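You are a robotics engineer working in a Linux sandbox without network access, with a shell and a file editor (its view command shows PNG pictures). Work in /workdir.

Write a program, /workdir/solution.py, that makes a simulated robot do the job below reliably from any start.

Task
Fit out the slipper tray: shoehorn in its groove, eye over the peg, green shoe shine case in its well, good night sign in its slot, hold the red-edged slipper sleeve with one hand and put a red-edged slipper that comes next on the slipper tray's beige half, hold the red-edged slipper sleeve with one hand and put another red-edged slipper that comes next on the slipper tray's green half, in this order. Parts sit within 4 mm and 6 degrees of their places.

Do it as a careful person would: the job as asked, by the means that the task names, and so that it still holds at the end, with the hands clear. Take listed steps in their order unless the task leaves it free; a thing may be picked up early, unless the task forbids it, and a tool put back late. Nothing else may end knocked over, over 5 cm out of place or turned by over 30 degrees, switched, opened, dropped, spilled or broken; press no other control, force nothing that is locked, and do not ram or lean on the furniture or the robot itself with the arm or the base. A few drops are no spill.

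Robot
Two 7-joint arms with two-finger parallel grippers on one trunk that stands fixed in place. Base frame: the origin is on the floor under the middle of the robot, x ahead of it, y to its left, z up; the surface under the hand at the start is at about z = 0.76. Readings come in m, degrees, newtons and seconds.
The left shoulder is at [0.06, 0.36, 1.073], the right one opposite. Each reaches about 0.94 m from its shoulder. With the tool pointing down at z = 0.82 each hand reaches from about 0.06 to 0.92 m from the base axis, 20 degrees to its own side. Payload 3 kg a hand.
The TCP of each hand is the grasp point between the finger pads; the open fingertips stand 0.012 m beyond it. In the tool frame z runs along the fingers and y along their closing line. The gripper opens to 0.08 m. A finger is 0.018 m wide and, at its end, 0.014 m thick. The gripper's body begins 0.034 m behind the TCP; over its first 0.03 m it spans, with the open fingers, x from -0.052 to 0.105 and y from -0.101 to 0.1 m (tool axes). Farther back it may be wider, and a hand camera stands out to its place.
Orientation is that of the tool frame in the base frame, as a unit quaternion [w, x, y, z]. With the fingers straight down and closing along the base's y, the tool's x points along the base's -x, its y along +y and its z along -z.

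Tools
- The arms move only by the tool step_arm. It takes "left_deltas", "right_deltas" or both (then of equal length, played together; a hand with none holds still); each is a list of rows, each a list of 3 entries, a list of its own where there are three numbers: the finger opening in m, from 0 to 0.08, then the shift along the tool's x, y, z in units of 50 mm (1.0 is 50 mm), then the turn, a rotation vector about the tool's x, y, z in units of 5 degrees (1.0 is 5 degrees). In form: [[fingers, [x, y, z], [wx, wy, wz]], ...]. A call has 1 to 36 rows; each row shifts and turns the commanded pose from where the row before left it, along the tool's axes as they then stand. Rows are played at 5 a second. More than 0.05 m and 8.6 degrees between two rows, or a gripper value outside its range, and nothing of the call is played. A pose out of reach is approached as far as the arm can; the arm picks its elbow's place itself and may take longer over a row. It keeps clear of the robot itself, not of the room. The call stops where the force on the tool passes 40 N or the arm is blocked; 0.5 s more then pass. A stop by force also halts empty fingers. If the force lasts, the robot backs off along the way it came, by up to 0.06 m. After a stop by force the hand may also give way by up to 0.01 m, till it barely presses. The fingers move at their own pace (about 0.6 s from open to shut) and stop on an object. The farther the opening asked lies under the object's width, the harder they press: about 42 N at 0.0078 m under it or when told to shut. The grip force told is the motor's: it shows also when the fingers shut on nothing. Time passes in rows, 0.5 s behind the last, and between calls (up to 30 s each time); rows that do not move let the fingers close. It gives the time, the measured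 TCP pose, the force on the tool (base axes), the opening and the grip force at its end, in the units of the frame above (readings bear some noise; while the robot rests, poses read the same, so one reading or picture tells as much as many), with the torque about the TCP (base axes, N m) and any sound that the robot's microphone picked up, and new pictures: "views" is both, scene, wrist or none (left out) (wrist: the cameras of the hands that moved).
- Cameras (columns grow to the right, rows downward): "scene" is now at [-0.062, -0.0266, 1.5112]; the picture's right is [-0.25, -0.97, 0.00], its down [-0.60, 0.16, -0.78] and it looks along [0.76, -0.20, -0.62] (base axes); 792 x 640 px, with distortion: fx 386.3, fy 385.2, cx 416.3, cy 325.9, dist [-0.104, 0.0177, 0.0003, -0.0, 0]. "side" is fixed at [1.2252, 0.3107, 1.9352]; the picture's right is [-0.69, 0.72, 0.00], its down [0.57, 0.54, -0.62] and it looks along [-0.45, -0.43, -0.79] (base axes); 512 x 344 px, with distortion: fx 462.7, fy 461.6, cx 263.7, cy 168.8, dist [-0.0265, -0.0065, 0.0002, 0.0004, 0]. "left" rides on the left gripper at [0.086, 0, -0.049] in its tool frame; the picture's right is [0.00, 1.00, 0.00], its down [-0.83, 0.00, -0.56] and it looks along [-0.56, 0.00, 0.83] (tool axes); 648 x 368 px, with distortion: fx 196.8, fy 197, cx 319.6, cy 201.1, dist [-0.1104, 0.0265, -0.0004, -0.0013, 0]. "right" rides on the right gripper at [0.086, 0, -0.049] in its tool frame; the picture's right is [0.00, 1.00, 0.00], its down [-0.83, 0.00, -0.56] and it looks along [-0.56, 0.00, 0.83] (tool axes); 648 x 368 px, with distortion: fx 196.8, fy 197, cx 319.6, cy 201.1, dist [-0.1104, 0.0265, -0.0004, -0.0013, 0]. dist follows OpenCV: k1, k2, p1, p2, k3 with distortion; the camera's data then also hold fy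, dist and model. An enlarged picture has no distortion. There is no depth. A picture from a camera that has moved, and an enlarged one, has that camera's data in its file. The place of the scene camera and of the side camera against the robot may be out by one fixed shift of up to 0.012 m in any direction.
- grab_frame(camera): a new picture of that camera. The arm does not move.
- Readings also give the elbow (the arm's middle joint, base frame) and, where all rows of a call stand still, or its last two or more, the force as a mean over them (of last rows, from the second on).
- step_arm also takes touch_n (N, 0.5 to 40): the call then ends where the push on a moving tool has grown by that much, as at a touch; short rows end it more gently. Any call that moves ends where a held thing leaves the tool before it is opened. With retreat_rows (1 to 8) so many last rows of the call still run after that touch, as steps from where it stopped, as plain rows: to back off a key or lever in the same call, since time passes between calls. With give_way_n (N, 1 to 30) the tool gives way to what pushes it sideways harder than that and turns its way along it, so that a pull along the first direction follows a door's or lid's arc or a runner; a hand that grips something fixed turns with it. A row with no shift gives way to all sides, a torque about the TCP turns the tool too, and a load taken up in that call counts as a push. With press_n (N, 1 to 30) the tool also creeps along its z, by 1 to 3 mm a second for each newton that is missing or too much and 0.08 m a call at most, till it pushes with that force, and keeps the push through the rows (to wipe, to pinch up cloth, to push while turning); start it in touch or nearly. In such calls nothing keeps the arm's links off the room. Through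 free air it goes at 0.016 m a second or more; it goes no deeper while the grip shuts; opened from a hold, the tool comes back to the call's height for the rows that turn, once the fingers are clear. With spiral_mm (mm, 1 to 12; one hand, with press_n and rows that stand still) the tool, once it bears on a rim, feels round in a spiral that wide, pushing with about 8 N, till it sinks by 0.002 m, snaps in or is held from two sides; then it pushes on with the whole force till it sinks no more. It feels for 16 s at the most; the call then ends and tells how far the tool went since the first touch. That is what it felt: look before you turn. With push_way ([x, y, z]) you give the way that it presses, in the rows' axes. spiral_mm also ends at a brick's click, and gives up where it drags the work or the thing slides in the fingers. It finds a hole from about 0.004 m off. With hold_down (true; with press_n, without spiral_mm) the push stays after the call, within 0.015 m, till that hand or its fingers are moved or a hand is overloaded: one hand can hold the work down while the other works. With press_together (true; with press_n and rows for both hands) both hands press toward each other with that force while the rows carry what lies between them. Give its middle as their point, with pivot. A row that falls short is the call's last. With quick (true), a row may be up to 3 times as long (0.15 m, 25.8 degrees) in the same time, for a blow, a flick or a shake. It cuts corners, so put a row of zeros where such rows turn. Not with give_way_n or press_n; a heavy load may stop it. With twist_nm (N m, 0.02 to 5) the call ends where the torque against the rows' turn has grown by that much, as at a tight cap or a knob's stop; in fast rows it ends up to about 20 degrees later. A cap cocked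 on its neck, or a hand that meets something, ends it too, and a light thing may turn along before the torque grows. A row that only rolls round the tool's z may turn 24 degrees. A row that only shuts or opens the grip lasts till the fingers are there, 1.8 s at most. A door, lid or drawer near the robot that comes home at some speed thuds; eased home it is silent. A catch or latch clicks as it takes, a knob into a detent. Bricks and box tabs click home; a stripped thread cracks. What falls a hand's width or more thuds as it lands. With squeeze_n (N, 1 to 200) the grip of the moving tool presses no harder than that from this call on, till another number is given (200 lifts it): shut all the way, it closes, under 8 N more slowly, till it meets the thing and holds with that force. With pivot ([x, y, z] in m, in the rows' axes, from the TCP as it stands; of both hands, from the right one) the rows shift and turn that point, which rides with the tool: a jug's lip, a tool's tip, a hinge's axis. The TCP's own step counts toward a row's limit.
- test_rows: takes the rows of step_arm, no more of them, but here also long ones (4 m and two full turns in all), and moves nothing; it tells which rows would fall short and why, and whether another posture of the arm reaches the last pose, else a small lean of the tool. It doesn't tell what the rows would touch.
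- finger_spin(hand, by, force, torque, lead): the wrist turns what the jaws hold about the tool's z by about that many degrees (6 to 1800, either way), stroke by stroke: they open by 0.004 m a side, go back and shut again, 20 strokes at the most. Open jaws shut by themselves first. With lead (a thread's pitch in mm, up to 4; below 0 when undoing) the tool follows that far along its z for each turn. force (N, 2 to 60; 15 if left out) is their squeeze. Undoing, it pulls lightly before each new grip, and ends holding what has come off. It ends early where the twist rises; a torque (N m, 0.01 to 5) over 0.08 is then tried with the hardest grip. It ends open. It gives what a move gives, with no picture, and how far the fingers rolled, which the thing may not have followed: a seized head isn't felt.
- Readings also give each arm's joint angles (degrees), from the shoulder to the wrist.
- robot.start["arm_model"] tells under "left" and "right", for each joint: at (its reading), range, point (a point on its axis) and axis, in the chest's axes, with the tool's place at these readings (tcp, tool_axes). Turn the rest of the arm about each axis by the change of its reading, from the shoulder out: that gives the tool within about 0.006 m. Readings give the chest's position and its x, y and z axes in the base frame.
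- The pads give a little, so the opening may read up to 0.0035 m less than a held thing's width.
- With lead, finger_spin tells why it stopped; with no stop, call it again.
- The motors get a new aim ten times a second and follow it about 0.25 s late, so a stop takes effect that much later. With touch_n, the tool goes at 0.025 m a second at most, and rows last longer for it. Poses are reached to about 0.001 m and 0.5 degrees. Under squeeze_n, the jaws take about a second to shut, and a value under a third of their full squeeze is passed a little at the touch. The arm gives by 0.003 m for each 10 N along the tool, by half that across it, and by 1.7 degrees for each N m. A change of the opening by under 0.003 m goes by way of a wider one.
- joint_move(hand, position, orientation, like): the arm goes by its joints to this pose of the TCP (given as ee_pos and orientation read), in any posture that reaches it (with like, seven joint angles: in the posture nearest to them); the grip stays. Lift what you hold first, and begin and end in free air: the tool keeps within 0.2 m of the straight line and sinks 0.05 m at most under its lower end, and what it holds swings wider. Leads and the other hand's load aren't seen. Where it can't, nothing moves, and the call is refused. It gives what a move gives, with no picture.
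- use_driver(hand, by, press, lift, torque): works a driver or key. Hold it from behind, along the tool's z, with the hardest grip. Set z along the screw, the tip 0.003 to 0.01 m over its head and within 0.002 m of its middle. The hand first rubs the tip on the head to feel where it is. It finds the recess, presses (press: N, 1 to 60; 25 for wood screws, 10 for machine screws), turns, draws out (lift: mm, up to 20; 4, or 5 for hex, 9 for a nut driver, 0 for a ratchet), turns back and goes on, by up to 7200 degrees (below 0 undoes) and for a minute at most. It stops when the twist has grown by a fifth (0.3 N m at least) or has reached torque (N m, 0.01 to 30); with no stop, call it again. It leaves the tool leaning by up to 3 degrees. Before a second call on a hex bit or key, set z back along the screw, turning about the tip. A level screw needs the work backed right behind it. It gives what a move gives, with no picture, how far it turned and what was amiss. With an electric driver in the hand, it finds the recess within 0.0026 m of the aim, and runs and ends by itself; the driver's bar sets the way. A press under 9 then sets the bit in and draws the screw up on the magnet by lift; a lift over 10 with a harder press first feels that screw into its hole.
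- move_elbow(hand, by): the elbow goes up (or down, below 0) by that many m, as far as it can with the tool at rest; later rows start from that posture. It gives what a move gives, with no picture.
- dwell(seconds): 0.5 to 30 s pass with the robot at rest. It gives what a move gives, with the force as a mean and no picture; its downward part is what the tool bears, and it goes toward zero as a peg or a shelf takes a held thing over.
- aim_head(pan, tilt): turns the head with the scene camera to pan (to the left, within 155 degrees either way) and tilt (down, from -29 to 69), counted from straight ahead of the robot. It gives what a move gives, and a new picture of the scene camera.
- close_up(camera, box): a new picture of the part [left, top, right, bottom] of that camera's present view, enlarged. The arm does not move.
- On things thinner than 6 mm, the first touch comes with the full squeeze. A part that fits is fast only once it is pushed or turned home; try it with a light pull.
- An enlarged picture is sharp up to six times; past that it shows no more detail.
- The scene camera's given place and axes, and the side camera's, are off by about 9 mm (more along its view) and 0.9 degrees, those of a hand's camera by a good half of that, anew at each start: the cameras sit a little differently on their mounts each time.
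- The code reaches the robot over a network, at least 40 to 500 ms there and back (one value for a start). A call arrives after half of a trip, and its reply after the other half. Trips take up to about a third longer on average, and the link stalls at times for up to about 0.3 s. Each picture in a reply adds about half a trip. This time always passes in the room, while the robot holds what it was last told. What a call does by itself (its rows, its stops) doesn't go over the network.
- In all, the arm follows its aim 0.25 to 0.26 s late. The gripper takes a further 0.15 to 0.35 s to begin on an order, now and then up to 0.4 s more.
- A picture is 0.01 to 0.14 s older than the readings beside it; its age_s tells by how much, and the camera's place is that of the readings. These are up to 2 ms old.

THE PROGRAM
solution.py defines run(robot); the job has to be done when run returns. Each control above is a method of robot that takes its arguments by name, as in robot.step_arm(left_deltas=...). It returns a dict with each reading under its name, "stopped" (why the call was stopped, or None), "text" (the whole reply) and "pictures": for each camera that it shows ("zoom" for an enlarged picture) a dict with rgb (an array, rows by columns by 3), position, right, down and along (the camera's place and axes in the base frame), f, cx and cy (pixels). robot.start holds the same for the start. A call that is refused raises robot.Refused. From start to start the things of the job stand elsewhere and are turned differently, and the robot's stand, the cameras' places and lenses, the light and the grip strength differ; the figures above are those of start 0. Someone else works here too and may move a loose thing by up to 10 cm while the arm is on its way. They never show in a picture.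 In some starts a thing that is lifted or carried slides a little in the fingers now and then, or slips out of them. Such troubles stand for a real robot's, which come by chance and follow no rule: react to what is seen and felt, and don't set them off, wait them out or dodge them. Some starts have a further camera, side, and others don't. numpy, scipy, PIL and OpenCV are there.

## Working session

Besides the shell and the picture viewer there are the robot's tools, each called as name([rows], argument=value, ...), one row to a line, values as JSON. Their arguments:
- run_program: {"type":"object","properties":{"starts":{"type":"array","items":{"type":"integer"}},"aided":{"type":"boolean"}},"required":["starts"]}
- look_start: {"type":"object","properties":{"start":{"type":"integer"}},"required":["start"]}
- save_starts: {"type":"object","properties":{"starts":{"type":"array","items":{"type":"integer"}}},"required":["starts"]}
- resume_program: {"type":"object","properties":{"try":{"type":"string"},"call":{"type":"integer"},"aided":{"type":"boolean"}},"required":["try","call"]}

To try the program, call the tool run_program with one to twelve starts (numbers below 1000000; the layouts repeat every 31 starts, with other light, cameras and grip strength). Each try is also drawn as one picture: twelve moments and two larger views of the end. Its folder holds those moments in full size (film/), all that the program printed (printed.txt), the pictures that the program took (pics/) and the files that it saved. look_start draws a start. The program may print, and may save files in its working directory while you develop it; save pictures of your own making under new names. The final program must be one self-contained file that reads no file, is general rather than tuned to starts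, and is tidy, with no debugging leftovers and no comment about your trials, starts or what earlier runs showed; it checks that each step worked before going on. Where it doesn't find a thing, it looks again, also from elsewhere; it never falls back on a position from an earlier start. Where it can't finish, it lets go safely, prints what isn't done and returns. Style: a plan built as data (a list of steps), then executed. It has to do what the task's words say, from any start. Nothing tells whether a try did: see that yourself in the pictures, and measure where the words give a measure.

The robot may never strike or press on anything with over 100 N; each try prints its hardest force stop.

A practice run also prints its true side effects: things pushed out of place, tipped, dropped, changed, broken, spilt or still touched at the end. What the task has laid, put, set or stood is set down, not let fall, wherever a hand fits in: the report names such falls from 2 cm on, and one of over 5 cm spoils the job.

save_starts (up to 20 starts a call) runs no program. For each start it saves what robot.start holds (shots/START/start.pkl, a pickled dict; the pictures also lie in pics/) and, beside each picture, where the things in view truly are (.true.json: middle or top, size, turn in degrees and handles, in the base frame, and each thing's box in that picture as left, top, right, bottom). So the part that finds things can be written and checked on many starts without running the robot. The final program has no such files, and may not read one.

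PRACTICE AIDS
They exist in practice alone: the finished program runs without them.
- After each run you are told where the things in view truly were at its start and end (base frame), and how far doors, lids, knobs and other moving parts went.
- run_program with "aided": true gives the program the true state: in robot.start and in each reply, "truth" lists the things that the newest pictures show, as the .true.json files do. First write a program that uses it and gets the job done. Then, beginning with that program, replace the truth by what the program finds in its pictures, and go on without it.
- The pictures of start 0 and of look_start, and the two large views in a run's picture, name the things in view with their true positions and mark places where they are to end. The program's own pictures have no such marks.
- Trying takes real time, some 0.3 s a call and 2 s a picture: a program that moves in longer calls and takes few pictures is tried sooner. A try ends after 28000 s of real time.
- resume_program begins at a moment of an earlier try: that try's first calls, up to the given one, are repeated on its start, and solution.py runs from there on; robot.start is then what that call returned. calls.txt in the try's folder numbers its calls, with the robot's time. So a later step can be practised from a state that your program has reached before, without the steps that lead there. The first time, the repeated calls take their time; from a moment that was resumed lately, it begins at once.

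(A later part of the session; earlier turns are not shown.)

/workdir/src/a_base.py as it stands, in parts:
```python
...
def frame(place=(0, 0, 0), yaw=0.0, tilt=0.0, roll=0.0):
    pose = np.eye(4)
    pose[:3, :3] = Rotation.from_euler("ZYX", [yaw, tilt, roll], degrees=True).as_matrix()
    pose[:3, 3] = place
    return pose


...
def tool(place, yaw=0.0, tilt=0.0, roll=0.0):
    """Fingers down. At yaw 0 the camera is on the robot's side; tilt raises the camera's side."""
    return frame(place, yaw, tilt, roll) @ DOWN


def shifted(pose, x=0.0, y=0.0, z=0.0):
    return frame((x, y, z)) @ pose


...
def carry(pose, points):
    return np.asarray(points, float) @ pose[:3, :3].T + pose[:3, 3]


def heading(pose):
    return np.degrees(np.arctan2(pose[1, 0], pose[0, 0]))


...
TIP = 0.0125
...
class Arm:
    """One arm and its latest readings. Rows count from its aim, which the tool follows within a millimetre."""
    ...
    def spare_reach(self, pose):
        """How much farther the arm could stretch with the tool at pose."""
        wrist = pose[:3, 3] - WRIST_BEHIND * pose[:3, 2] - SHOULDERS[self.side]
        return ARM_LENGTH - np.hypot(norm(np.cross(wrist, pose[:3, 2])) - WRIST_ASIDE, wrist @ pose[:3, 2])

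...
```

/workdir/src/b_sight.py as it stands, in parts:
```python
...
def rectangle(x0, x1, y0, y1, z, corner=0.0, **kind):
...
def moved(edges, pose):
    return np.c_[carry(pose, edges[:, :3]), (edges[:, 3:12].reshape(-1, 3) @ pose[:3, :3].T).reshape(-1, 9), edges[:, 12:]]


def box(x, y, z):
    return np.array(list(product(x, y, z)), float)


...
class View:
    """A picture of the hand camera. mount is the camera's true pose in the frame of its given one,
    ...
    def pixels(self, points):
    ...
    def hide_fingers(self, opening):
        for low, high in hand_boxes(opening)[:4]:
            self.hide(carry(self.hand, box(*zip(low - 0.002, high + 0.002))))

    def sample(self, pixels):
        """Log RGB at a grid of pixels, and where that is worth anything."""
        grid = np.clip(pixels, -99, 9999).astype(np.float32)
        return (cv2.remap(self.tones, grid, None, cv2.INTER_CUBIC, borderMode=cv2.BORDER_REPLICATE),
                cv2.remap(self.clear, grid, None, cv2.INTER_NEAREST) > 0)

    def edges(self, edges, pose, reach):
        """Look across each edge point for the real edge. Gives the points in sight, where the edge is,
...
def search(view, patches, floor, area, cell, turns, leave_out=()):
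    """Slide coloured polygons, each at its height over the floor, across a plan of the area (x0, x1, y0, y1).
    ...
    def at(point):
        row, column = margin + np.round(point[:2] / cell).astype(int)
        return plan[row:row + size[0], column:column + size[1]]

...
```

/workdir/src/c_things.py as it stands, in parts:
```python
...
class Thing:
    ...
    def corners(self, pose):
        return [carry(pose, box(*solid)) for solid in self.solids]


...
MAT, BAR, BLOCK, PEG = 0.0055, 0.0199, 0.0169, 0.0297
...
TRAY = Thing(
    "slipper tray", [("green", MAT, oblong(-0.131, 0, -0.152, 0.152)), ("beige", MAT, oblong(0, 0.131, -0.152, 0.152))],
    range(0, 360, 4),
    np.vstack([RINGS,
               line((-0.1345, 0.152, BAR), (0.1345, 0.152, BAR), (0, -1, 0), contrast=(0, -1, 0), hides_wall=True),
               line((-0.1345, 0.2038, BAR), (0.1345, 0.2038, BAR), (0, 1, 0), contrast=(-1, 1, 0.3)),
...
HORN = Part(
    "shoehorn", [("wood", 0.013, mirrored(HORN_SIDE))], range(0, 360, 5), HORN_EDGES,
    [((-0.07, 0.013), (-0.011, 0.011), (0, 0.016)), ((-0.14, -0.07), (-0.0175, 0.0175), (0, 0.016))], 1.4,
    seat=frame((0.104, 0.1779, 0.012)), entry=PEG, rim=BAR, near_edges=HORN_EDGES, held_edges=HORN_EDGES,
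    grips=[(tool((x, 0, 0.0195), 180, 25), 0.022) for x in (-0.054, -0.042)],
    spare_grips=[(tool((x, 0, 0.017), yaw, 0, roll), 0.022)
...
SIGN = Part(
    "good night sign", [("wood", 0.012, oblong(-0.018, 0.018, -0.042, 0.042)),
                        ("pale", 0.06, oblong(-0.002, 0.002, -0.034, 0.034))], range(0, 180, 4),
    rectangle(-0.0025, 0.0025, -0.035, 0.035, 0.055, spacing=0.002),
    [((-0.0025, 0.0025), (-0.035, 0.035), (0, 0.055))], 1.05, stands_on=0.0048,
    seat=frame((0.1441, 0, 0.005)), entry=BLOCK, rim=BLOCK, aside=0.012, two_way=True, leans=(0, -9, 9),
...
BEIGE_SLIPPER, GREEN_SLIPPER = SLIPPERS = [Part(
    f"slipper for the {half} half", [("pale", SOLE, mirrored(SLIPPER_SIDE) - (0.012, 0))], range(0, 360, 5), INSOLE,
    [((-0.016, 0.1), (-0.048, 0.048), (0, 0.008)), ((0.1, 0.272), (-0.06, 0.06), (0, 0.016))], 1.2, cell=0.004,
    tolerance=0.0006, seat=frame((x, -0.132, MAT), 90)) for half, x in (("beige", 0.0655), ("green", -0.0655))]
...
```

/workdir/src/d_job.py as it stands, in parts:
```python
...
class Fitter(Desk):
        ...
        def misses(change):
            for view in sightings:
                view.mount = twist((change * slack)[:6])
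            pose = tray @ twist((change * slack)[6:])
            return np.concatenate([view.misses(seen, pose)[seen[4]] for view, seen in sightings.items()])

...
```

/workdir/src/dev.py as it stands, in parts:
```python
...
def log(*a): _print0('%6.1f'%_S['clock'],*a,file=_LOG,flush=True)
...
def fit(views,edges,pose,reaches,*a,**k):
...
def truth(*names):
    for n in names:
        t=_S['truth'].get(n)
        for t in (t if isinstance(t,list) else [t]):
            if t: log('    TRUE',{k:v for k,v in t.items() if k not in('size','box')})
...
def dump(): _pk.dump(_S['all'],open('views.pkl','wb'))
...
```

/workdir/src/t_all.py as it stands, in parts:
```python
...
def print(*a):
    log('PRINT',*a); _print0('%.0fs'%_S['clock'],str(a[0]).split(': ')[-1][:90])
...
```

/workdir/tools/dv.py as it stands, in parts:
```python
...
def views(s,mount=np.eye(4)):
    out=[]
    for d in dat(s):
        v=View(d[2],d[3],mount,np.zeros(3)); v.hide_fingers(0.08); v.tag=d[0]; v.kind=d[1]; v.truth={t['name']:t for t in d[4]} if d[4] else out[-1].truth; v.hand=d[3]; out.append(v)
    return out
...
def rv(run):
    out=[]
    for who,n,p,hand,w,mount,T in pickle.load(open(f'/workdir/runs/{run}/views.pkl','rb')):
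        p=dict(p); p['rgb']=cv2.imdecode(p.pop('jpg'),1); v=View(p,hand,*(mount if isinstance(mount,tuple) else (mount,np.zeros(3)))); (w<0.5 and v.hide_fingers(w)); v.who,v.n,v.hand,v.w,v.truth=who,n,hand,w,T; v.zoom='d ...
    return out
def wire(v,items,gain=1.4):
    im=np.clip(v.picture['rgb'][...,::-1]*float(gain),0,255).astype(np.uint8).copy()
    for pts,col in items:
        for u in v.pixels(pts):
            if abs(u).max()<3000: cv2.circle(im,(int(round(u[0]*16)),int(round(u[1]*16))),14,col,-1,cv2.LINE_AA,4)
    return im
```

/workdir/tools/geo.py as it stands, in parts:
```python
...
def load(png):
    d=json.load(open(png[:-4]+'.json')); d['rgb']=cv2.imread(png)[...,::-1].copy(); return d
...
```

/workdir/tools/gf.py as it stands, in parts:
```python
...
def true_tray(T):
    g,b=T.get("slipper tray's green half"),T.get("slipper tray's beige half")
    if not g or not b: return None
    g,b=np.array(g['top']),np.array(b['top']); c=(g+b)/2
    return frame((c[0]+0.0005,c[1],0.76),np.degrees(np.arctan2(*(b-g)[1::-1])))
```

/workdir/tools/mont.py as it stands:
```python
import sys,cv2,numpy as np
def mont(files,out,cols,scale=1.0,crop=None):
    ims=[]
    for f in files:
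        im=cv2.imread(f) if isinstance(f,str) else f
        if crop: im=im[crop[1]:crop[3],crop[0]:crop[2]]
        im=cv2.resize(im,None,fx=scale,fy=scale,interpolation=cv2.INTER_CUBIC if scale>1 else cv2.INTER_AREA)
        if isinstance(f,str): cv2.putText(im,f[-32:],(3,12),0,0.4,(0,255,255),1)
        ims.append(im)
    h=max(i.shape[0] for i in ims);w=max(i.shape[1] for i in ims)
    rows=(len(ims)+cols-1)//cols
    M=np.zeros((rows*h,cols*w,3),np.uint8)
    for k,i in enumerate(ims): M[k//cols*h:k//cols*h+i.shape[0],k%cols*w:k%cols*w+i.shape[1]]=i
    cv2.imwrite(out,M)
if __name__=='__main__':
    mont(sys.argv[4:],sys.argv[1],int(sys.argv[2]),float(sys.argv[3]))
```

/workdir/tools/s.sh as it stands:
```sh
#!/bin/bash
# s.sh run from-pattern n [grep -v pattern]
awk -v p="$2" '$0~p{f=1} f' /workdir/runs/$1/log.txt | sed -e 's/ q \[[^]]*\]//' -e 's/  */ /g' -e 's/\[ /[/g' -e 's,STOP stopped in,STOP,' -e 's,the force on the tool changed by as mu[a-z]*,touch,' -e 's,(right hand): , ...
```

```bash
cd /workdir; grep -l "held thing left" runs/*/log.txt | while read f; do echo "$f: $(grep -m2 'STOP.*held thing left' $f | cut -c1-130 | sed 's/  */ /g')"; done; echo; for r in runs/02[0-7]*/log.txt runs/031*/log.txt; do grep -E "fit gauge " $r | sed -e 's/  */ /g' -e 's/\[ /[/' | awk -v r=$r '{gsub(/[\[\]]/,""); if ($6<0.7 || $8^2+$10^2>6 || $12^2>9) print r,$4,"share",$6,"d",$8,$9,$10,"r",$11,$12,$13}'; done | head -30; echo; W=150 tools/s.sh 031_start31 "== put the shoehorn" 30 "travel|fit check"; W=150 tools/s.sh 031_start49 "== put the shoehorn" 16 "travel|fit check|draw_tray"
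```

```text
runs/014_start19/log.txt: STOP stopped in row 3 (right hand): the held thing left the tool; the commanded pose is now the measured one
runs/015_start19/log.txt: STOP stopped in row 4 (right hand): the held thing left the tool; the commanded pose is now the measured one
runs/017_start14/log.txt: STOP stopped in row 4 (right hand): the held thing left the tool; the commanded pose is now the measured one
runs/018_start14/log.txt: STOP stopped in row 3 (right hand): the held thing left the tool; the commanded pose is now the measured one
STOP stopped in row 1 (right hand): the held thing left the tool; the commanded pose is now the measured one
runs/022_start0/log.txt:  99.8 #54 move<travel<insert r 11 [ 756.8 -144.9 822.6 -0.6 12.1 0.1] F [-0.8, -0.3, 0.5] w9.6 q [11, 59, 8, 62, -4, 71
runs/022_start11/log.txt:  75.3 #45 move<travel<insert r 9 [ 515.3 -257.4 808.7 171.2 12. 0. ] F [-0.1, -0.2, 0.9] w0.0 q [-14, 20, 19, 144, -58,
runs/024_start13/log.txt:  101.6 #59 move<nudge<run r 3 [588.2 -41. 784. 89.5 -0.1 0.2] F [0.2, -1.7, 0.3] w38.0 q [12, 40, 19, 110, -21, 34, -45] S
runs/027_start18/log.txt:  181.1 #114 move<draw_out<lay_slipper r 9 [ 586. -142.5 853. 88.4 -0.3 0.2] F [0.1, 0.0, 0.3] w1.8/51.2 q [-2, 25, 24,
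runs/028_start14/log.txt:  39.3 #16 move<run<<module> l 4 [589.6 358.3 838.6 -89.5 -0.1 -0.1] F [0.7, 0.8, -0.8] w1.1/0.2 q [0, 20, 0, 131, 0, 29, -90]
runs/028_start18/log.txt:  58.8 #29 move<run<<module> l 4 [590. 254.4 844.6 -90. 0.2 -0.1] F [0.5, 0.8, -0.6] w1.0/0.0 q [8, 20, 4, 129, -3, 31, -77
runs/030_start14/log.txt:  226.4 #119 move<nudge<run l 3 [592.1 335.5 815.4 -90.6 0.4 0.2] F [0.2, -1.5, 0.3] w0.2/0.0 g25/24 q [-2, 24, 4, 130, -5, 2
runs/031_start31/log.txt:  73.8 #36 move<travel<insert r 36 [ 780.8 -165.5 830.9 129.6 24.6 0.2] F [0.3, 0.1, -0.7] w79.9/0.3 g0/28 q [8, 50, 14, 
runs/031_start44/log.txt:  199.8 #133 move<_spread<lay_slipper r 10 [ 851.4 -481.6 822. 88.7 4.4 -1. ] F [-0.3, -0.2, 0.0] w1.4/24.2 g36/0 q [-18
runs/031_start49/log.txt:  62.8 #36 move<travel<insert r 14 [ 559.4 -128.8 795.2 99.6 25.3 -0. ] F [0.2, -0.7, 1.5] w79.9/0.0 g0/17 q [16, 33, 14,
runs/031_start52/log.txt:  220.0 #138 grip<pinch_heel<g r 4 [ 855.4 -408. 783.6 88.7 -0.2 0. ] F [0.1, 0.3, 2.5] w1.6/0.6 g29/3 q [-9, 75, 13, 41
runs/031_start59/log.txt:  267.9 #156 move<_spread<lay_slipper r 10 [ 837. -346.9 839.5 88.1 6.2 0.2] F [-0.3, 0.5, 0.0] w1.7/24.6 g4/0 q [-9, 6

runs/020_start6/log.txt #119 share 0.65 d -3.4 2.4 -9.4 r 0.3 0. -0.3
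runs/021_start0/log.txt #56 share 0.83 d -4.2 -0.1 1.9 r -0. -0.8 -0.
runs/021_start11/log.txt #67 share 0.72 d -5. -0.2 5.3 r 0. -0.5 0.
runs/021_start11/log.txt #77 share 0.22 d -4.2 -0.1 4.3 r 0. -0.6 -0.
runs/021_start13/log.txt #78 share 0.76 d -5.1 0.2 1.7 r 0.1 -1.2 0.
runs/021_start13/log.txt #83 share 0.81 d 2.4 0.1 -1.1 r 0. 1. -0.
runs/021_start13/log.txt #103 share 0.76 d -2.3 0. 1.5 r 0.1 -1. 0.1
runs/021_start21/log.txt #55 share 0.82 d -2.5 -0.3 0.3 r -0. 0.9 -0.
runs/021_start28/log.txt #73 share 1.00 d 1.3 0.2 1.4 r -0.2 7.8 -0.1
runs/021_start6/log.txt #48 share 0.86 d 0.3 -0.1 -2.8 r 0.1 6.5 -0.2
runs/022_start23/log.txt #42 share 0.94 d -1.7 0.1 4.2 r -0. 1.4 0.
runs/031_start33/log.txt #38 share 0.84 d -1.7 -0. 1.5 r 0. 3.2 -0.
runs/031_start42/log.txt #30 share 0.90 d -0.8 -0. 2.9 r -0. 0.7 0.
runs/031_start42/log.txt #82 share 0.27 d -0.3 0.1 -0.8 r 0. 1.8 -0.1
runs/031_start42/log.txt #85 share 0.26 d -1.6 0.1 0.3 r -0.1 2.3 -0.
runs/031_start42/log.txt #88 share 0.26 d -0.3 0. -0.7 r 0.1 1.8 -0.1
runs/031_start42/log.txt #91 share 0.26 d -1.1 0.1 0.2 r -0.3 2.1 0.1
runs/031_start42/log.txt #94 share 0.27 d -0.4 0.1 -0.5 r -0.5 2.2 0.2
runs/031_start47/log.txt #53 share 0.45 d 9. -0. -3.3 r -0. -8. 0.
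runs/031_start47/log.txt #56 share 0.47 d 8.5 0. -2.9 r -0. -7.3 0.
runs/031_start47/log.txt #59 share 0.82 d -0.9 -0. 4. r 0. -0.8 -0.1
runs/031_start47/log.txt #83 share 0.99 d -8.4 0.1 6. r 0. -0.8 0.1

19.8 == put the shoehorn in its groove, eye over the peg
32.5 #14 move<draw_tray<fit_part r 1 [789.5 -289.5 785.5 180.2 11.8 -0.1] F [0.5, 0.1, 0.3] w79.9/0.2 g0/27 
34.8 #15 feel<draw_tray<fit_part r 5 [789.2 -291.1 778.8 180.2 11.8 -0.1] F [-0.4, 0.3, 0.8] w79.9/0.2 g0/27 STOP row 5 touch 
36.1 #16 press<draw_tray<fit_part r 2 [789.4 -291.1 778.7 180.2 11.8 -0.1] F [-2.1, -0.5, 5.6] w79.9/0.2 g0/27 
38.1 #17 press<draw_tray<fit_part r 5 [753.3 -290. 778.8 180.2 12.2 -0.1] F [2.8, 0.3, 5.0] w79.9/0.2 g0/27 
39.5 #18 move<nudge<draw_tray r 2 [751. -291.8 854.5 180.1 11.9 -0.1] F [0.2, -0.4, -1.3] w79.9/0.2 g0/27 
43.6 #22 move<draw_tray<fit_part r 1 [770.3 -290.8 786.4 179.6 11.9 -0.2] F [0.5, 0.3, 0.1] w79.9/0.2 g0/27 
46.1 #23 feel<draw_tray<fit_part r 5 [771.2 -290.4 778.8 179.6 11.9 -0.2] F [-0.6, -0.5, 0.4] w79.9/0.2 g0/27 STOP row 5 touch 
47.4 #24 press<draw_tray<fit_part r 2 [771.3 -290.4 778.8 179.6 11.9 -0.2] F [-2.2, -1.1, 6.1] w79.9/0.2 g0/27 
49.0 #25 press<draw_tray<fit_part r 3 [750.5 -289.2 778.7 179.8 12.3 -0.1] F [3.9, 0.3, 6.4] w79.9/0.2 g0/27 
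50.2 #26 move<nudge<draw_tray r 2 [751.1 -289.9 853.3 179.6 11.9 -0.2] F [1.4, -0.6, -0.5] w79.9/0.2 g0/27 
59.2 fit examine #31 share 1.00 change [-0.1 -0.7 0. 0. 0. -0.1] at [484.8 -195.2 760.5 -0. 0. 85.2]
61.8 #32 move<pick<fit_part r 1 [479.8 -249.3 795.1 -94.7 24.7 -0. ] F [-0.4, -0.7, 0.4] w79.9/36.1 g0/0 
63.6 #33 feel<pick<fit_part r 4 [479.5 -249.4 780.6 -94.7 24.6 -0.1] F [0.5, -0.5, -0.6] w79.9/36.1 g0/0 
65.3 #34 grip<pick<fit_part r 2 [479.3 -249.4 780.7 -94.7 24.6 -0.1] F [0.0, 0.6, -1.0] w79.9/21.1 g0/36 
66.8 #35 move<nudge<pick r 3 [479. -248.8 797.2 -94.7 24.6 -0.1] F [0.2, -0.7, -0.8] w79.9/21.1 g0/36 
73.8 PRINT put the shoehorn in its groove, eye over the peg: the right arm did not arrive: stopped in row 31 the held thing left the tool; the command
75.0 #37 move<regroup<carry_out r 1 [779.8 -165.6 849.9 129.6 24.5 0.2] F [0.1, 0.6, -0.5] w79.9/0.3 g0/28 
79.3 spot shoehorn None
79.3 spot shoe shine case [621.4 -249.9 760.5 0. -0. 60. ]
79.3 spot good night sign [597. -146.7 765.3 0. 0. 157.7]
79.3 spot slipper sleeve [588.7 -82.2 760.5 -0. 0. 89.8]
84.9 spot shoehorn None
84.9 spot shoe shine case [621.8 -250.5 760.5 -0. 0. 60.2]
84.9 spot good night sign [597.4 -146.4 765.3 -0. -0. 158. ]
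84.9 spot slipper sleeve [589.4 -84.1 760.5 0. -0. 89.9]
91.7 spot shoehorn None
91.7 spot shoe shine case [621.6 -250.3 760.5 0. -0. 59.9]
91.7 spot good night sign [597.2 -146.8 765.3 -0. 0. 157.8]
91.7 spot slipper sleeve [588.7 -79.7 760.5 0. -0. 89.4]
19.9 == put the shoehorn in its groove, eye over the peg
54.1 fit examine #31 share 1.00 change [0.2 0.3 -0. -0. -0. 0. ] at [566.8 -181.3 759.8 -0. -0. -80.7]
56.6 #32 move<pick<fit_part r 1 [557.3 -127.1 792.7 99.7 25.2 0.1] F [0.4, 0.2, 0.5] w79.9/35.7 g0/0 
58.4 #33 feel<pick<fit_part r 4 [557.9 -127.9 777.5 99.7 25.2 0.1] F [-0.1, -0.3, 0.0] w79.9/35.7 g0/0 
60.2 #34 grip<pick<fit_part r 2 [557.8 -127.9 777.4 99.7 25.2 0.1] F [0.4, -0.3, -0.2] w79.9/21.5 g0/22 
61.7 #35 move<nudge<pick r 3 [558.3 -128. 793. 99.7 25.2 0.1] F [0.4, -1.0, 0.7] w79.9/0.0 g0/17 
62.8 PRINT put the shoehorn in its groove, eye over the peg: the right arm did not arrive: stopped in row 1 the held thing left the tool; the commande
64.3 #37 move<regroup<carry_out r 3 [558.1 -128.4 848.5 99.7 25.1 0.1] F [0.1, 0.0, -0.6] w79.9/0.0 g0/17 
67.8 spot shoehorn [567.7 -181.2 759.9 0. -0. -80.9]
67.8 spot shoe shine case [600.6 -329.9 759.9 0. -0. 162.5]
67.8 spot good night sign [638.2 -185.6 764.7 0. 0. 164.2]
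67.8 spot slipper sleeve [589.7 -32.5 759.9 0. -0. 89.8]
75.2 fit examine #43 share 1.00 change [0.4 0.3 -0. 0. -0. -0. ] at [568. -181.5 759.8 -0. -0. -81. ]
77.5 #44 move<pick<fit_part r 1 [559.4 -127.7 792.6 99.1 24.8 0.1] F [0.8, 0.7, 0.1] w79.9/36.3 g0/0 
79.2 #45 feel<pick<fit_part r 4 [559.7 -128.1 778.2 99.1 24.8 0.1] F [0.0, 0.7, 0.3] w79.9/36.3 g0/0 
81.1 #46 grip<pick<fit_part r 2 [559.7 -127.3 778.2 99.1 24.7 0.1] F [0.5, 0.0, -0.3] w79.9/21.4 g0/22 
```

```bash
cd /workdir; W=170 tools/s.sh 031_start42 "== put the good" 34 "fit check"; python3 tools/mont.py view/a.png 3 0.75 runs/031_start42/v075_1.jpg runs/031_start42/v082_1.jpg runs/031_start42/v085_1.jpg runs/031_start42/v094_1.jpg runs/031_start47/v053_1.jpg runs/031_start47/v056_1.jpg
```

```text
107.9 == put the good night sign in its slot
111.2 #73 move<travel<pick r 5 [617.1 -168.1 855.6 208.3 40.1 -0. ] F [-0.7, 0.9, 0.3] w80.1/79.7 g0/0 
111.2 fit examine #75 share 0.89 change [0.5 0.1 0.2 -0. -0.3 -0. ] at [617.6 -168. 765.1 0.1 -0.3 28.4]
113.2 #76 move<pick<fit_part r 1 [617.8 -168.9 838.1 208.6 40.3 0. ] F [0.6, 0.3, -0.8] w80.1/79.7 g0/0 
115.8 #77 feel<pick<fit_part r 9 [617.8 -168.6 805.3 208.7 40.4 0.1] F [0.3, 0.2, 1.2] w80.1/79.7 g0/0 
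117.8 #78 grip<pick<fit_part r 2 [617.5 -168.5 805.4 208.8 40.3 0.1] F [-0.1, 0.0, 0.3] w80.1/69.6 g0/34 
119.2 #79 move<nudge<pick r 3 [618.2 -168.5 820.8 208.8 40.3 0.1] F [0.5, 0.3, -0.2] w80.1/69.2 g0/33 
123.0 #80 move<travel<insert r 12 [920.6 -326.9 826.6 179.2 39.7 -0.2] F [0.8, 0.0, 2.3] w80.1/68.9 g0/33 
123.0 fit gauge #82 share 0.27 change [-0.3 0.1 -0.8 0. 1.8 -0.1] at [919.8 -326.9 827. 168.1 -0.9 63.8]
123.0 PRINT put the good night sign in its slot: the good night sign cannot be made out in the fingers
125.3 #83 move<insert<fit_part r 3 [920.5 -327.2 826.6 179.2 39.8 -0.2] F [0.2, 0.5, 2.5] w80.1/68.9 g0/32 
125.3 fit gauge #85 share 0.26 change [-1.6 0.1 0.3 -0.1 2.3 -0. ] at [919.5 -327.3 825.4 167.8 -1.1 64.5]
125.3 PRINT put the good night sign in its slot: the good night sign cannot be made out in the fingers
127.6 #86 move<insert<fit_part r 3 [920.3 -327.4 826.7 178.9 40.2 -0. ] F [1.2, 0.5, 2.8] w80.1/68.9 g0/33 
127.6 fit gauge #88 share 0.26 change [-0.3 0. -0.7 0.1 1.8 -0.1] at [919.6 -327.4 827.1 167.8 -1.3 64.5]
127.6 PRINT put the good night sign in its slot: the good night sign cannot be made out in the fingers
129.9 #89 move<insert<fit_part r 3 [920.1 -327.5 826.4 179. 40.2 -0.1] F [0.6, 0.3, 4.0] w80.1/68.9 g0/33 
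129.9 fit gauge #91 share 0.26 change [-1.1 0.1 0.2 -0.3 2.1 0.1] at [919.4 -327.6 825.5 167.3 -1.8 64.9]
129.9 PRINT put the good night sign in its slot: the good night sign cannot be made out in the fingers
132.2 #92 move<insert<fit_part r 3 [920. -327.6 826.4 179. 40.2 -0.1] F [0.1, 0.5, 4.0] w80.1/68.9 g0/33 
132.2 fit gauge #94 share 0.27 change [-0.4 0.1 -0.5 -0.5 2.2 0.2] at [919.4 -327.7 826.5 167.2 -1.9 64.9]
132.2 PRINT put the good night sign in its slot: the good night sign cannot be made out in the fingers
132.2 PRINT Not done: put the good night sign in its slot; hold the sleeve and put a slipper on the beige half; hold the sleeve and put a slipper on the green half
132.2 == bring the hands clear
134.2 #95 feel<put_down<withdraw r 9 [919.9 -327.6 826.4 178.8 40.2 -0.2] F [-0.4, 0.1, 0.6] w80.1/68.9 g0/32 STOP row 2 touch 
135.8 #96 grip<put_down<withdraw r 3 [919.8 -327.8 826.5 179.1 39.8 0.2] F [-0.8, -0.3, 0.0] w80.1/80.0 g0/0 
137.2 #97 move<nudge<put_down r 3 [919.8 -328.6 875.9 179.1 39.8 0.2] F [0.6, -0.1, -0.6] w80.1/80.0 g0/0 
139.2 #98 grip<return_sleeve<withdraw l 3 [499.6 470.1 1080.5 0. 0. 0. ] F [-0.6, -0.5, -0.4] w40.1/80.0 g0/0 
140.1 #99 move<return_sleeve<withdraw l 1 [499.6 470.1 1080.5 0. 0. 0. ] F [-0.7, 0.6, 0.5] w40.1/80.0 g0/0 
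143.3 #100 move<travel<withdraw r 12 [520.4 -360.2 1019.7 89.8 0.2 -0.3] F [1.0, -0.8, 0.0] w40.1/80.0 g0/0 
```

View /workdir/view/a.png

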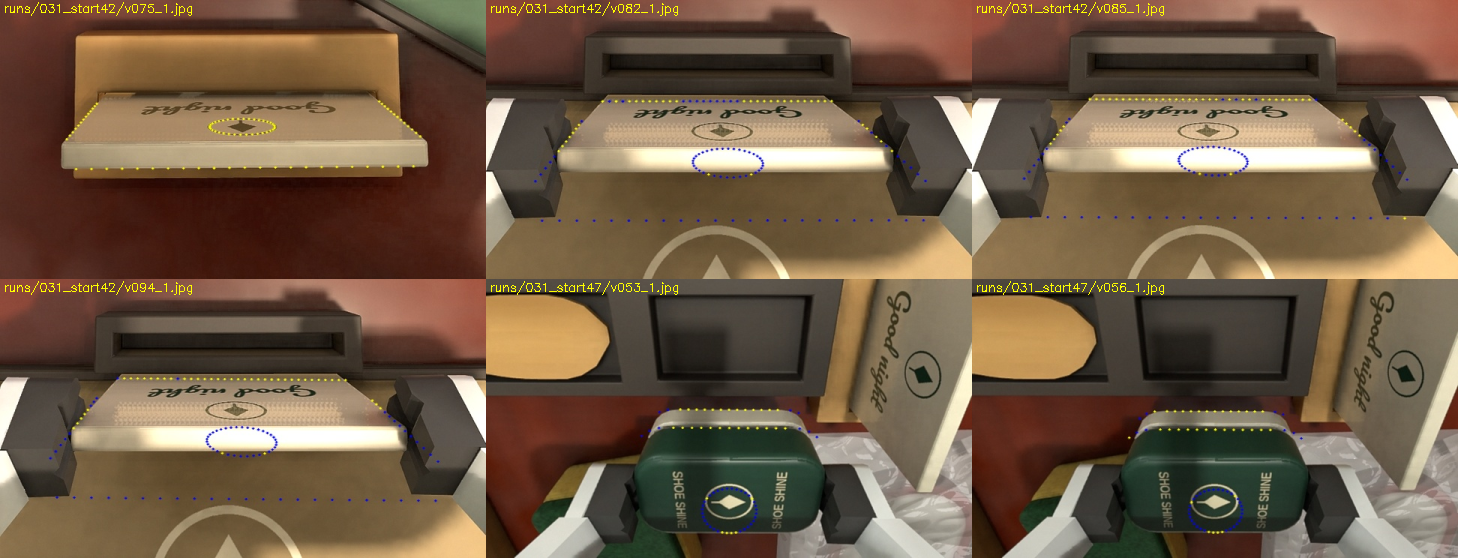

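```bash
cd /workdir; cat > tools/t14.py <<'E'
exec(open('/workdir/tools/gf.py').read())
import re
from collections import defaultdict
D=defaultdict(list)
for run in sorted(p.split('/')[-2] for p in glob.glob('/workdir/runs/031*/views.pkl')):
    raw={n:(who,T) for who,n,p,hand,w,m,T in pickle.load(open(f'/workdir/runs/{run}/views.pkl','rb'))}
    last=None; step=''
    for l in open(f'/workdir/runs/{run}/log.txt'):
        if '==' in l: step=l.split('the ')[1][:5]
        m=re.search(r'fit check_tray #(\d+) share ([\d.]+) change \[(.*?)\] at \[(.*?)\]',l)
        if m and int(m[1])!=last:
            last=int(m[1]); who,T=raw[last]; t=true_tray(T); at=np.array(m[4].split(),float); ch=np.array(m[3].split(),float)
            D[(who,step)].append((run[-2:],last,float(m[2]),ch[:2],at[:2]-t[:2,3]*1e3,at[5]-heading(t)))
for k,v in D.items():
    S=np.array([x[2] for x in v]); E=np.array([x[4] for x in v])
    print(k,len(v),'share',np.percentile(S,[0,25,50,100]),'err med',np.median(E,0),'odd:',' '.join('%s#%d s%.2f e(%.0f,%.0f)'%(x[0],x[1],x[2],*x[4]) for x in v if norm(x[4])>2.5 or x[2]<0.7)[:420])
E
python3 tools/t14.py; python3 tools/mont.py view/a.png 4 0.56 runs/031_start56/v059_0.jpg runs/031_start56/v059_1.jpg runs/031_start42/v053_0.jpg runs/031_start42/v053_1.jpg runs/031_start49/v074_0.jpg runs/031_start49/v074_1.jpg runs/031_start49/v158_0.jpg runs/031_start49/v166_0.jpg; grep -E "fit is_seated" runs/031*/log.txt | awk '$6<0.8' | sed -e 's/  */ /g' | cut -c6-120
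```

```text
('draw_tray', 'shoeh') 34 share [0.56 0.91 0.93 0.97] err med [-0.35 -0.1 ] odd: 31#19 s0.56 e(-9,-0) 33#19 s0.56 e(-8,0) 44#19 s0.57 e(-7,0) 49#19 s0.56 e(-8,0) 51#19 s0.57 e(-9,1)
('gauge', 'shoeh') 11 share [0.89 0.96 0.98 0.99] err med [-0.4  0. ] odd: 
('is_seated', 'shoeh') 11 share [0.97 0.98 0.99 1.  ] err med [-0.4 -0.1] odd: 
('gauge', 'shoe ') 52 share [0.82 0.85 0.88 1.  ] err med [-0.1  0.1] odd: 
('is_seated', 'shoe ') 12 share [0.61 0.67 0.9  0.99] err med [-0.5  -0.05] odd: 42#53 s0.61 e(-3,0) 49#74 s0.68 e(-3,0) 52#53 s0.64 e(-3,0) 56#59 s0.62 e(-3,-0)
('gauge', 'good ') 7 share [0.77 0.83 0.86 0.92] err med [-0.5  0.1] odd: 
('is_seated', 'good ') 6 share [0.88 0.93 0.98 1.  ] err med [-0.65  0.4 ] odd: 
('gauge_slipper', 'sleev') 12 share [0.   0.   0.47 1.  ] err med [-2.05 -1.6 ] odd: 33#162 s1.00 e(-2,-5) 33#186 s1.00 e(-2,-2) 33#237 s0.00 e(-1,0) 49#158 s0.00 e(-3,-5) 49#180 s0.00 e(-3,1) 49#202 s0.94 e(-3,-6) 49#225 s0.00 e(-3,-5) 49#248 s0.00 e(-4,-6) 52#117 s0.00 e(1,0)
('lies_right', 'sleev') 12 share [0.29 0.85 1.   1.  ] err med [-0.9   0.25] odd: 33#125 s0.60 e(-0,-21) 49#166 s0.56 e(-1,-13) 49#257 s0.29 e(3,-11)
('draw_tray', 'shoe ') 4 share [0.93 0.96 0.98 1.  ] err med [-0.45 -0.1 ] odd: 
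```

View /workdir/view/a.png

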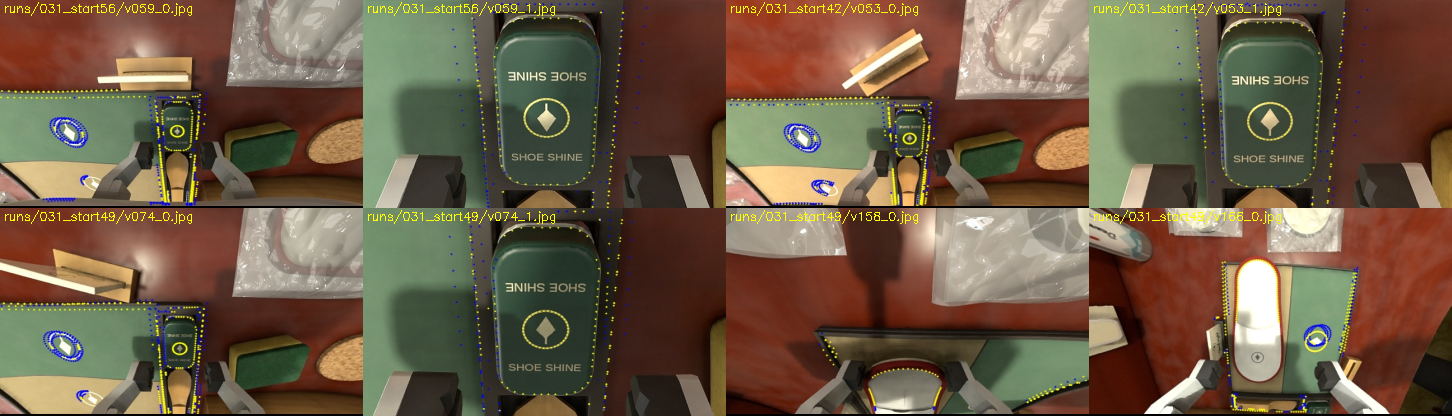

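```bash
cd /workdir; cat > tools/t15.py <<'E'
exec(open('/workdir/tools/gf.py').read())
A=Arm.__new__(Arm); A.side='right'
def need(P,ty):
    for d in np.arange(0,0.2,0.001):
        if A.spare_reach(frame((0.826-d,ty-0.025,0.76))@P)>0.009: return int(d*1e3)
for ty in (-0.15,-0.2,-0.25,-0.3):
    print(ty,'horn',[need(HORN.seat@tool((x,0,0.0195),180,t),ty) for x,t in((-0.054,25),(-0.054,30),(-0.042,25))],'sign',[need(SIGN.seat@tool((0,0,0.04),180,t),ty) for t in (40,44,48)],'slipper',[need(BEIGE_SLIPPER.seat@tool((0,0,TIP),roll=r),ty) for r in (0,-4,-8)])
E
python3 tools/t15.py; W=170 tools/s.sh 031_start38 "== put the good" 24 "fit check"; python3 tools/mont.py view/a.png 3 0.75 runs/031_start38/v055_0.jpg runs/031_start38/v059_0.jpg runs/031_start38/v059_1.jpg runs/031_start59/v059_0.jpg runs/031_start59/v059_1.jpg runs/031_start47/v076_0.jpg
```

```text
-0.15 horn [38, 28, 50] sign [41, 37, 35] slipper [41, 28, 15]
-0.2 horn [15, 5, 27] sign [31, 28, 26] slipper [39, 26, 13]
-0.25 horn [0, 0, 8] sign [24, 21, 19] slipper [41, 28, 15]
-0.3 horn [0, 0, 0] sign [21, 17, 16] slipper [45, 32, 19]
91.0 == put the good night sign in its slot
99.9 #57 move<travel<pick r 35 [636.2 21.5 855.5 182.4 39.9 0.3] F [-0.3, -0.1, 0.2] w80.1/79.3 g0/0 
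99.9 fit examine #59 share 0.30 change [-8.4 -0.1 -0. -0. 8.6 -0.2] at [627.9 21.6 764.7 -0.1 8.6 1.8]
99.9 fit examine #59 share 0.18 change [2.4 2.4 0. 0. -3.8 4.6] at [647.2 24.8 765.8 -0.1 -12.8 6.5]
99.9 fit examine #59 share 0.31 change [-1. -1. -0. 0. 1.3 -0.3] at [626.8 20.7 765.5 -0.2 10.3 1.7]
99.9 spot good night sign None
107.3 #60 move<travel<survey r 23 [662.6 -201.4 1053.1 0. 22. 0.2] F [-0.9, 0.2, -0.3] w80.1/79.3 g0/0 
107.3 spot good night sign [782.9 -779.5 764.7 -0. 0. 19.6]
107.3 spot shoehorn None
107.3 spot shoe shine case None
107.3 spot slipper sleeve [590.9 66.1 759.9 0. -0. 90.1]
107.3 #62 test right hand would fall short: row 13, 14, 15 (row 13: joint 2, 7 at its end (1 is at the shoulder); short by 0.018 m and 6.0 degrees; another posture of the
107.3 PRINT put the good night sign in its slot: there is no way to grip the good night sign
111.8 #63 move<regroup<carry_out r 1 [662.5 -201.3 1053.3 0.3 22. 0.2] F [0.4, 1.0, -0.6] w80.1/79.3 g0/0 
111.8 #64 test right hand would fall short: row 13, 14, 15 (row 13: joint 7 at its end (1 is at the shoulder); short by 0.019 m and 6.0 degrees; another posture of the ar
111.8 PRINT put the good night sign in its slot: there is no way to grip the good night sign
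113.0 #65 move<regroup<carry_out r 1 [662.5 -201.3 1053.4 0.3 22. 0.2] F [0.6, -0.1, 0.8] w80.1/79.3 g0/0 
113.0 #66 test right hand would fall short: row 13, 14, 15 (row 13: joint 2, 7 at its end (1 is at the shoulder); short by 0.04 m and 6.0 degrees; another posture of the 
113.0 PRINT put the good night sign in its slot: there is no way to grip the good night sign
114.2 #67 move<regroup<carry_out r 1 [662.5 -201.3 1053.4 0.3 22. 0.2] F [0.1, -1.3, -0.8] w80.1/79.3 g0/0 
114.2 #68 test right hand would fall short: row 13, 14, 15 (row 13: joint 2, 7 at its end (1 is at the shoulder); short by 0.04 m and 6.0 degrees; another posture of the 
114.2 PRINT put the good night sign in its slot: there is no way to grip the good night sign
115.3 #69 move<regroup<carry_out r 1 [662.5 -201.3 1053.3 0.3 22. 0.2] F [0.3, 0.2, 0.9] w80.1/79.3 g0/0 
115.3 #70 test right hand would fall short: row 13, 14, 15 (row 13: joint 2, 7 at its end (1 is at the shoulder); short by 0.04 m and 6.0 degrees; another posture of the 
```

View /workdir/view/a.png

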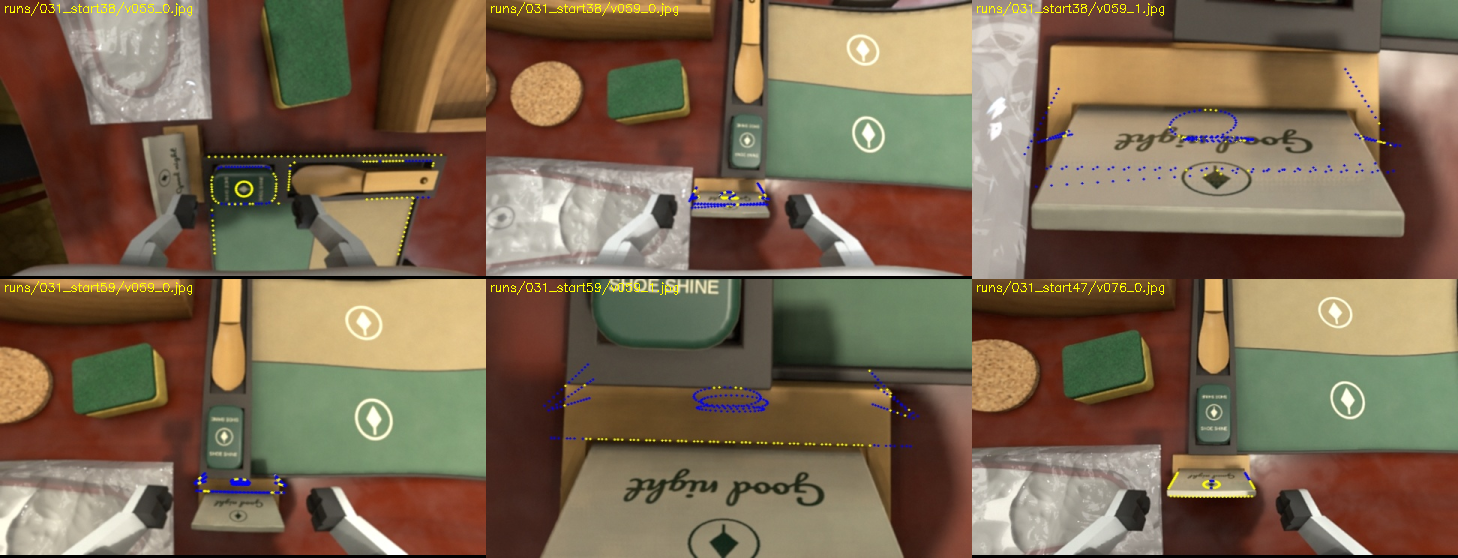

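```bash
cd /workdir; cat > tools/t16.py <<'E'
exec(open('/workdir/tools/gf.py').read())
R={}
for run,p,hand,mount,offset,T in pickle.load(open('/workdir/data/over.pkl','rb')):
    v=View(p,hand,mount,offset); tray=true_tray(T)
    def col(name,pts):
        t,_=v.sample(v.pixels(np.array(pts,float))[None]); t=np.median(t[0],0); R.setdefault(name,[]).append((t[1]-t[0],t[1]-t[2],t[1]))
    c=T['shoe shine case']; P=frame((*c.get('centre',c.get('top'))[:2],0.785),c['yaw']); 
    col('case',carry(P,box((-0.024,-0.011,0.011,0.024),(-0.009,0.009),(0,))))
    col('green',carry(tray,box((-0.11,-0.03),(-0.1,-0.05,0.05,0.1),(MAT,))))
    col('beige',carry(tray,box((0.11,0.03),(-0.1,-0.05,0.05,0.1),(MAT,))))
    col('bar',carry(tray,box((-0.1,-0.055,0,0.05),(0.156,0.2),(BAR,))))
    h=T['shoehorn']; col('horn',[[*h['centre'][:2],0.775]]*2)
    col('table',[(0.42,y,0.76) for y in(-0.3,-0.2,-0.1,0,0.1)])
for k,v in R.items(): v=np.array(v); print(k,'mean',v.mean(0),'min',v.min(0),'max',v.max(0))
d=np.array(R['case'])-np.array(R['green']); print('case-green',d.mean(0),d.min(0),d.max(0))
d=np.array(R['horn'])-np.array(R['beige']); print('horn-beige',d.mean(0),d.min(0),d.max(0))
print(T['shoe shine case'],T['shoehorn'])
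ims=[]
V=rv('031_start31')
for v in [v for v in V if v.who=='survey'][1:4]: ims.append(wire(v,[],1.2))
cv2.imwrite('/workdir/view/a.png',cv2.resize(np.hstack(ims),None,fx=0.8,fy=0.8,interpolation=cv2.INTER_AREA)); print(V[-1].truth['shoehorn'])
E
python3 tools/t16.py
```

```text
case mean [-0.08  0.15  4.46] min [-0.22  0.07  3.76] max [0.06 0.25 5.06]
green mean [0.21 0.26 4.57] min [0.15 0.21 4.21] max [0.29 0.3  4.94]
beige mean [-0.13  0.33  4.88] min [-0.18  0.19  4.5 ] max [-0.07  0.37  5.1 ]
bar mean [-0.12  0.14  3.77] min [-0.16  0.1   3.43] max [-0.04  0.17  4.07]
horn mean [-0.24  0.5   4.85] min [-0.3   0.44  4.42] max [-0.2   0.55  5.21]
table mean [-0.14  0.59  3.95] min [-0.24  0.25  3.5 ] max [-0.02  0.79  4.27]
case-green [-0.29 -0.1  -0.11] [-0.43 -0.14 -0.63] [-0.15 -0.01  0.53]
horn-beige [-0.11  0.16 -0.03] [-0.17  0.11 -0.49] [-0.06  0.26  0.32]
{'name': 'shoe shine case', 'centre': [0.615, -0.215, 0.773], 'size': [0.034, 0.06, 0.026], 'yaw': 138.0, 'tilt': 0, 'foot_top_z': [0.76, 0.786]} {'name': 'shoehorn', 'centre': [0.522, -0.013, 0.768], 'size': [0.035, 0.152, 0.016], 'yaw': -167.0, 'tilt': 0, 'foot_top_z': [0.76, 0.776]}
{'name': 'shoehorn', 'centre': [0.711, -0.177, 0.79], 'size': [0.035, 0.152, 0.016], 'yaw': 95.0, 'tilt': 90, 'foot_top_z': [0.759, 0.821]}
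```

View /workdir/view/a.png

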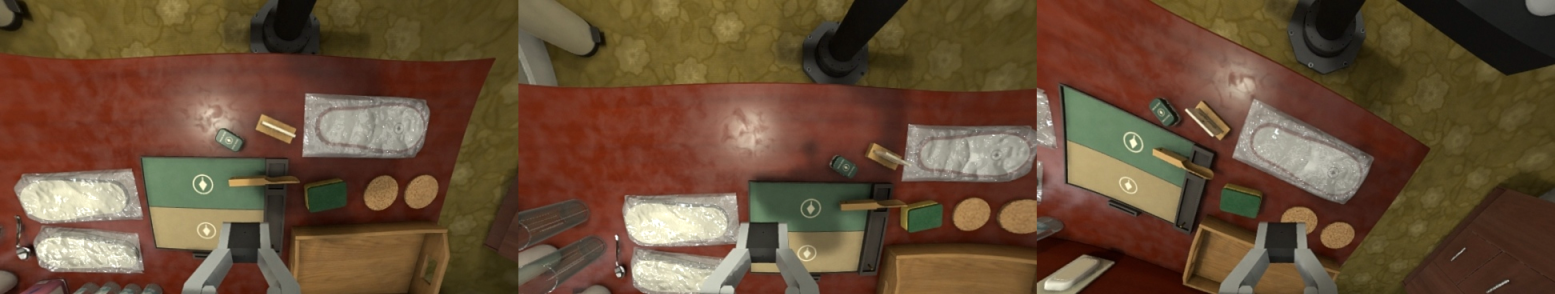

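```bash
cd /workdir; cat > tools/t17.py <<'E'
exec(open('/workdir/tools/gf.py').read())
DESK=(0.36,1.08,-0.8,0.55)
if not os.path.exists('/workdir/data/signviews.pkl'):
    out=[]
    for run in sorted(p.split('/')[-2] for p in glob.glob('/workdir/runs/0[23][1247]*/views.pkl')):
        raw=pickle.load(open(f'/workdir/runs/{run}/views.pkl','rb')); mount=None; k=0
        for who,n,p,hand,w,m,T in raw:
            m=m if isinstance(m,tuple) else (m,np.zeros(3))
            if not np.allclose(m[0],np.eye(4)): mount=m; break
        for i,(who,n,p,hand,w,m,T) in enumerate(raw):
            t=T.get('good night sign')
            if mount and 'dist' in p and t and who in('survey','pick') and t['tilt']<12 and t['centre'][0]<0.7 and abs(t['centre'][2]-0.792)<0.003 and (i==0 or run[:3]=='031') and (who=='survey' or norm(hand[:2,3]-t['centre'][:2])<0.05) and k<5:
                k+=1; out.append((run,n,who,p,hand,w,mount,T))
    pickle.dump(out,open('/workdir/data/signviews.pkl','wb'))
H=moved(rectangle(-0.018,0.018,-0.042,0.042,0.015,hides_wall=True),frame((0,0,-0.0048)))
E2=np.vstack([SIGN.edges,H])
for run,n,who,p,hand,w,(mount,offset),T in pickle.load(open('/workdir/data/signviews.pkl','rb')):
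    if run[:3]!='031' : continue
    p=dict(p); p['rgb']=cv2.imdecode(p.pop('jpg'),1)
    v=View(p,hand,mount,offset); v.hide_fingers(w); tray=true_tray(T); t=T['good night sign']
    good=[(0,0,0,0)];bad=[(0,0,0,0,0,0)]
    for score,pose in search(v,SIGN.patches,0.76,DESK,SIGN.cell,SIGN.turns,TRAY.corners(tray))[:6]:
        pose,share=fit([v],E2,shifted(pose,z=SIGN.stands_on),(0.008,0.004,0.002),tolerance=0.0003)
        s1,s2=[(abs(v.misses(v.edges(e,pose,0.002),pose,0.0003))<2.5).mean() if len(v.edges(e,pose,0.002)[0]) else 0 for e in (SIGN.edges,H)]
        if norm(pose[:2,3]-t['centre'][:2])<0.015 and abs((heading(pose)-t['yaw']-90+90)%180-90)<10: good.append((score,share,s1,s2))
        else: bad.append((score,share,s1,s2,*pose[:2,3]))
    k=lambda b:2*b[0]+b[1]
    print(run[-2:],n,who[:4],'%.2f %.2f (%.1f %.1f) | %.2f %.2f (%.1f %.1f) (%.2f %.2f)'%(*max(good,key=k),*max(bad,key=k)),'<<<' if max(map(k,good))<max(map(k,bad)) else '')
E
python3 tools/t17.py 2>&1 | grep -v Warn
```

```text
31 3 surv 0.52 0.99 (1.0 1.0) | 0.35 0.51 (0.4 0.8) (0.48 -0.29) 
31 39 surv 0.51 0.99 (1.0 1.0) | 0.27 0.62 (0.7 0.6) (0.59 -0.17) 
31 41 surv 0.39 0.99 (1.0 1.0) | 0.30 0.41 (0.5 0.3) (0.61 -0.13) 
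31 43 surv 0.63 0.79 (1.0 0.4) | 0.29 0.85 (0.9 0.7) (0.85 -0.11) 
31 45 surv 0.51 1.00 (1.0 1.0) | 0.27 0.65 (0.8 0.6) (0.59 -0.17) 
33 3 surv 0.39 0.95 (0.9 0.9) | 0.35 0.29 (0.2 0.4) (0.51 -0.13) 
33 66 pick 0.44 0.99 (1.0 1.0) | 0.25 0.38 (0.0 0.4) (0.78 0.20) 
34 3 surv 0.40 0.79 (0.8 0.6) | 0.31 0.58 (0.9 0.2) (0.78 -0.77) 
38 3 surv 0.45 0.90 (1.0 0.8) | 0.34 0.57 (0.9 0.2) (0.77 -0.75) 
38 59 pick 0.30 0.79 (0.7 0.9) | 0.30 0.36 (0.5 0.1) (0.63 0.06) 
38 61 surv 0.34 0.46 (0.7 0.1) | 0.32 0.70 (0.9 0.4) (0.77 -0.75) <<<
42 3 surv 0.45 1.00 (1.0 1.0) | 0.36 0.32 (0.4 0.2) (0.55 -0.35) 
42 75 pick 0.35 0.89 (0.9 0.9) | 0.26 0.43 (0.4 0.4) (0.56 0.04) 
44 3 surv 0.50 0.99 (1.0 1.0) | 0.35 0.30 (0.2 0.5) (0.53 -0.17) 
44 84 pick 0.51 0.97 (1.0 0.9) | 0.28 0.73 (0.8 0.7) (0.64 -0.14) 
47 3 surv 0.59 1.00 (1.0 1.0) | 0.39 0.76 (0.8 0.7) (0.64 -0.02) 
47 70 pick 0.00 0.00 (0.0 0.0) | 0.32 0.41 (0.6 0.3) (0.64 0.05) <<<
47 72 surv 0.32 0.61 (0.9 0.3) | 0.30 0.46 (0.5 0.4) (0.97 -0.80) 
47 76 pick 0.32 0.93 (1.0 0.8) | 0.29 0.49 (0.7 0.2) (0.61 0.05) 
49 3 surv 0.45 1.00 (1.0 1.0) | 0.34 0.45 (0.7 0.0) (0.57 -0.05) 
49 39 surv 0.43 1.00 (1.0 1.0) | 0.33 0.50 (0.8 0.0) (0.57 -0.06) 
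49 105 pick 0.47 0.96 (1.0 0.9) | 0.27 0.37 (0.4 0.4) (0.66 -0.05) 
51 3 surv 0.43 0.88 (0.8 1.0) | 0.31 0.61 (0.9 0.2) (0.78 -0.76) 
52 3 surv 0.48 1.00 (1.0 1.0) | 0.31 0.52 (0.8 0.1) (0.57 -0.06) 
52 57 pick 0.41 0.96 (1.0 1.0) | 0.24 0.52 (0.6 0.3) (0.56 0.03) 
56 3 surv 0.48 1.00 (1.0 1.0) | 0.32 0.46 (0.5 0.3) (0.68 -0.16) 
56 74 surv 0.42 0.97 (1.0 0.9) | 0.34 0.54 (0.0 0.5) (1.03 -0.22) 
56 76 surv 0.43 0.86 (1.0 0.6) | 0.34 0.58 (0.7 0.4) (0.85 -0.77) 
56 78 surv 0.51 0.82 (1.0 0.5) | 0.37 0.94 (1.0 0.9) (0.81 -0.11) 
56 80 surv 0.42 0.99 (1.0 1.0) | 0.29 0.47 (0.5 0.4) (1.04 0.17) 
59 3 surv 0.45 0.98 (0.9 1.0) | 0.35 0.71 (0.7 0.6) (0.65 0.02) 
59 59 pick 0.28 0.59 (0.7 0.4) | 0.28 0.43 (0.0 0.4) (0.76 0.26) 
59 63 pick 0.27 0.91 (1.0 0.8) | 0.27 0.45 (0.0 0.5) (0.76 0.27) 
```

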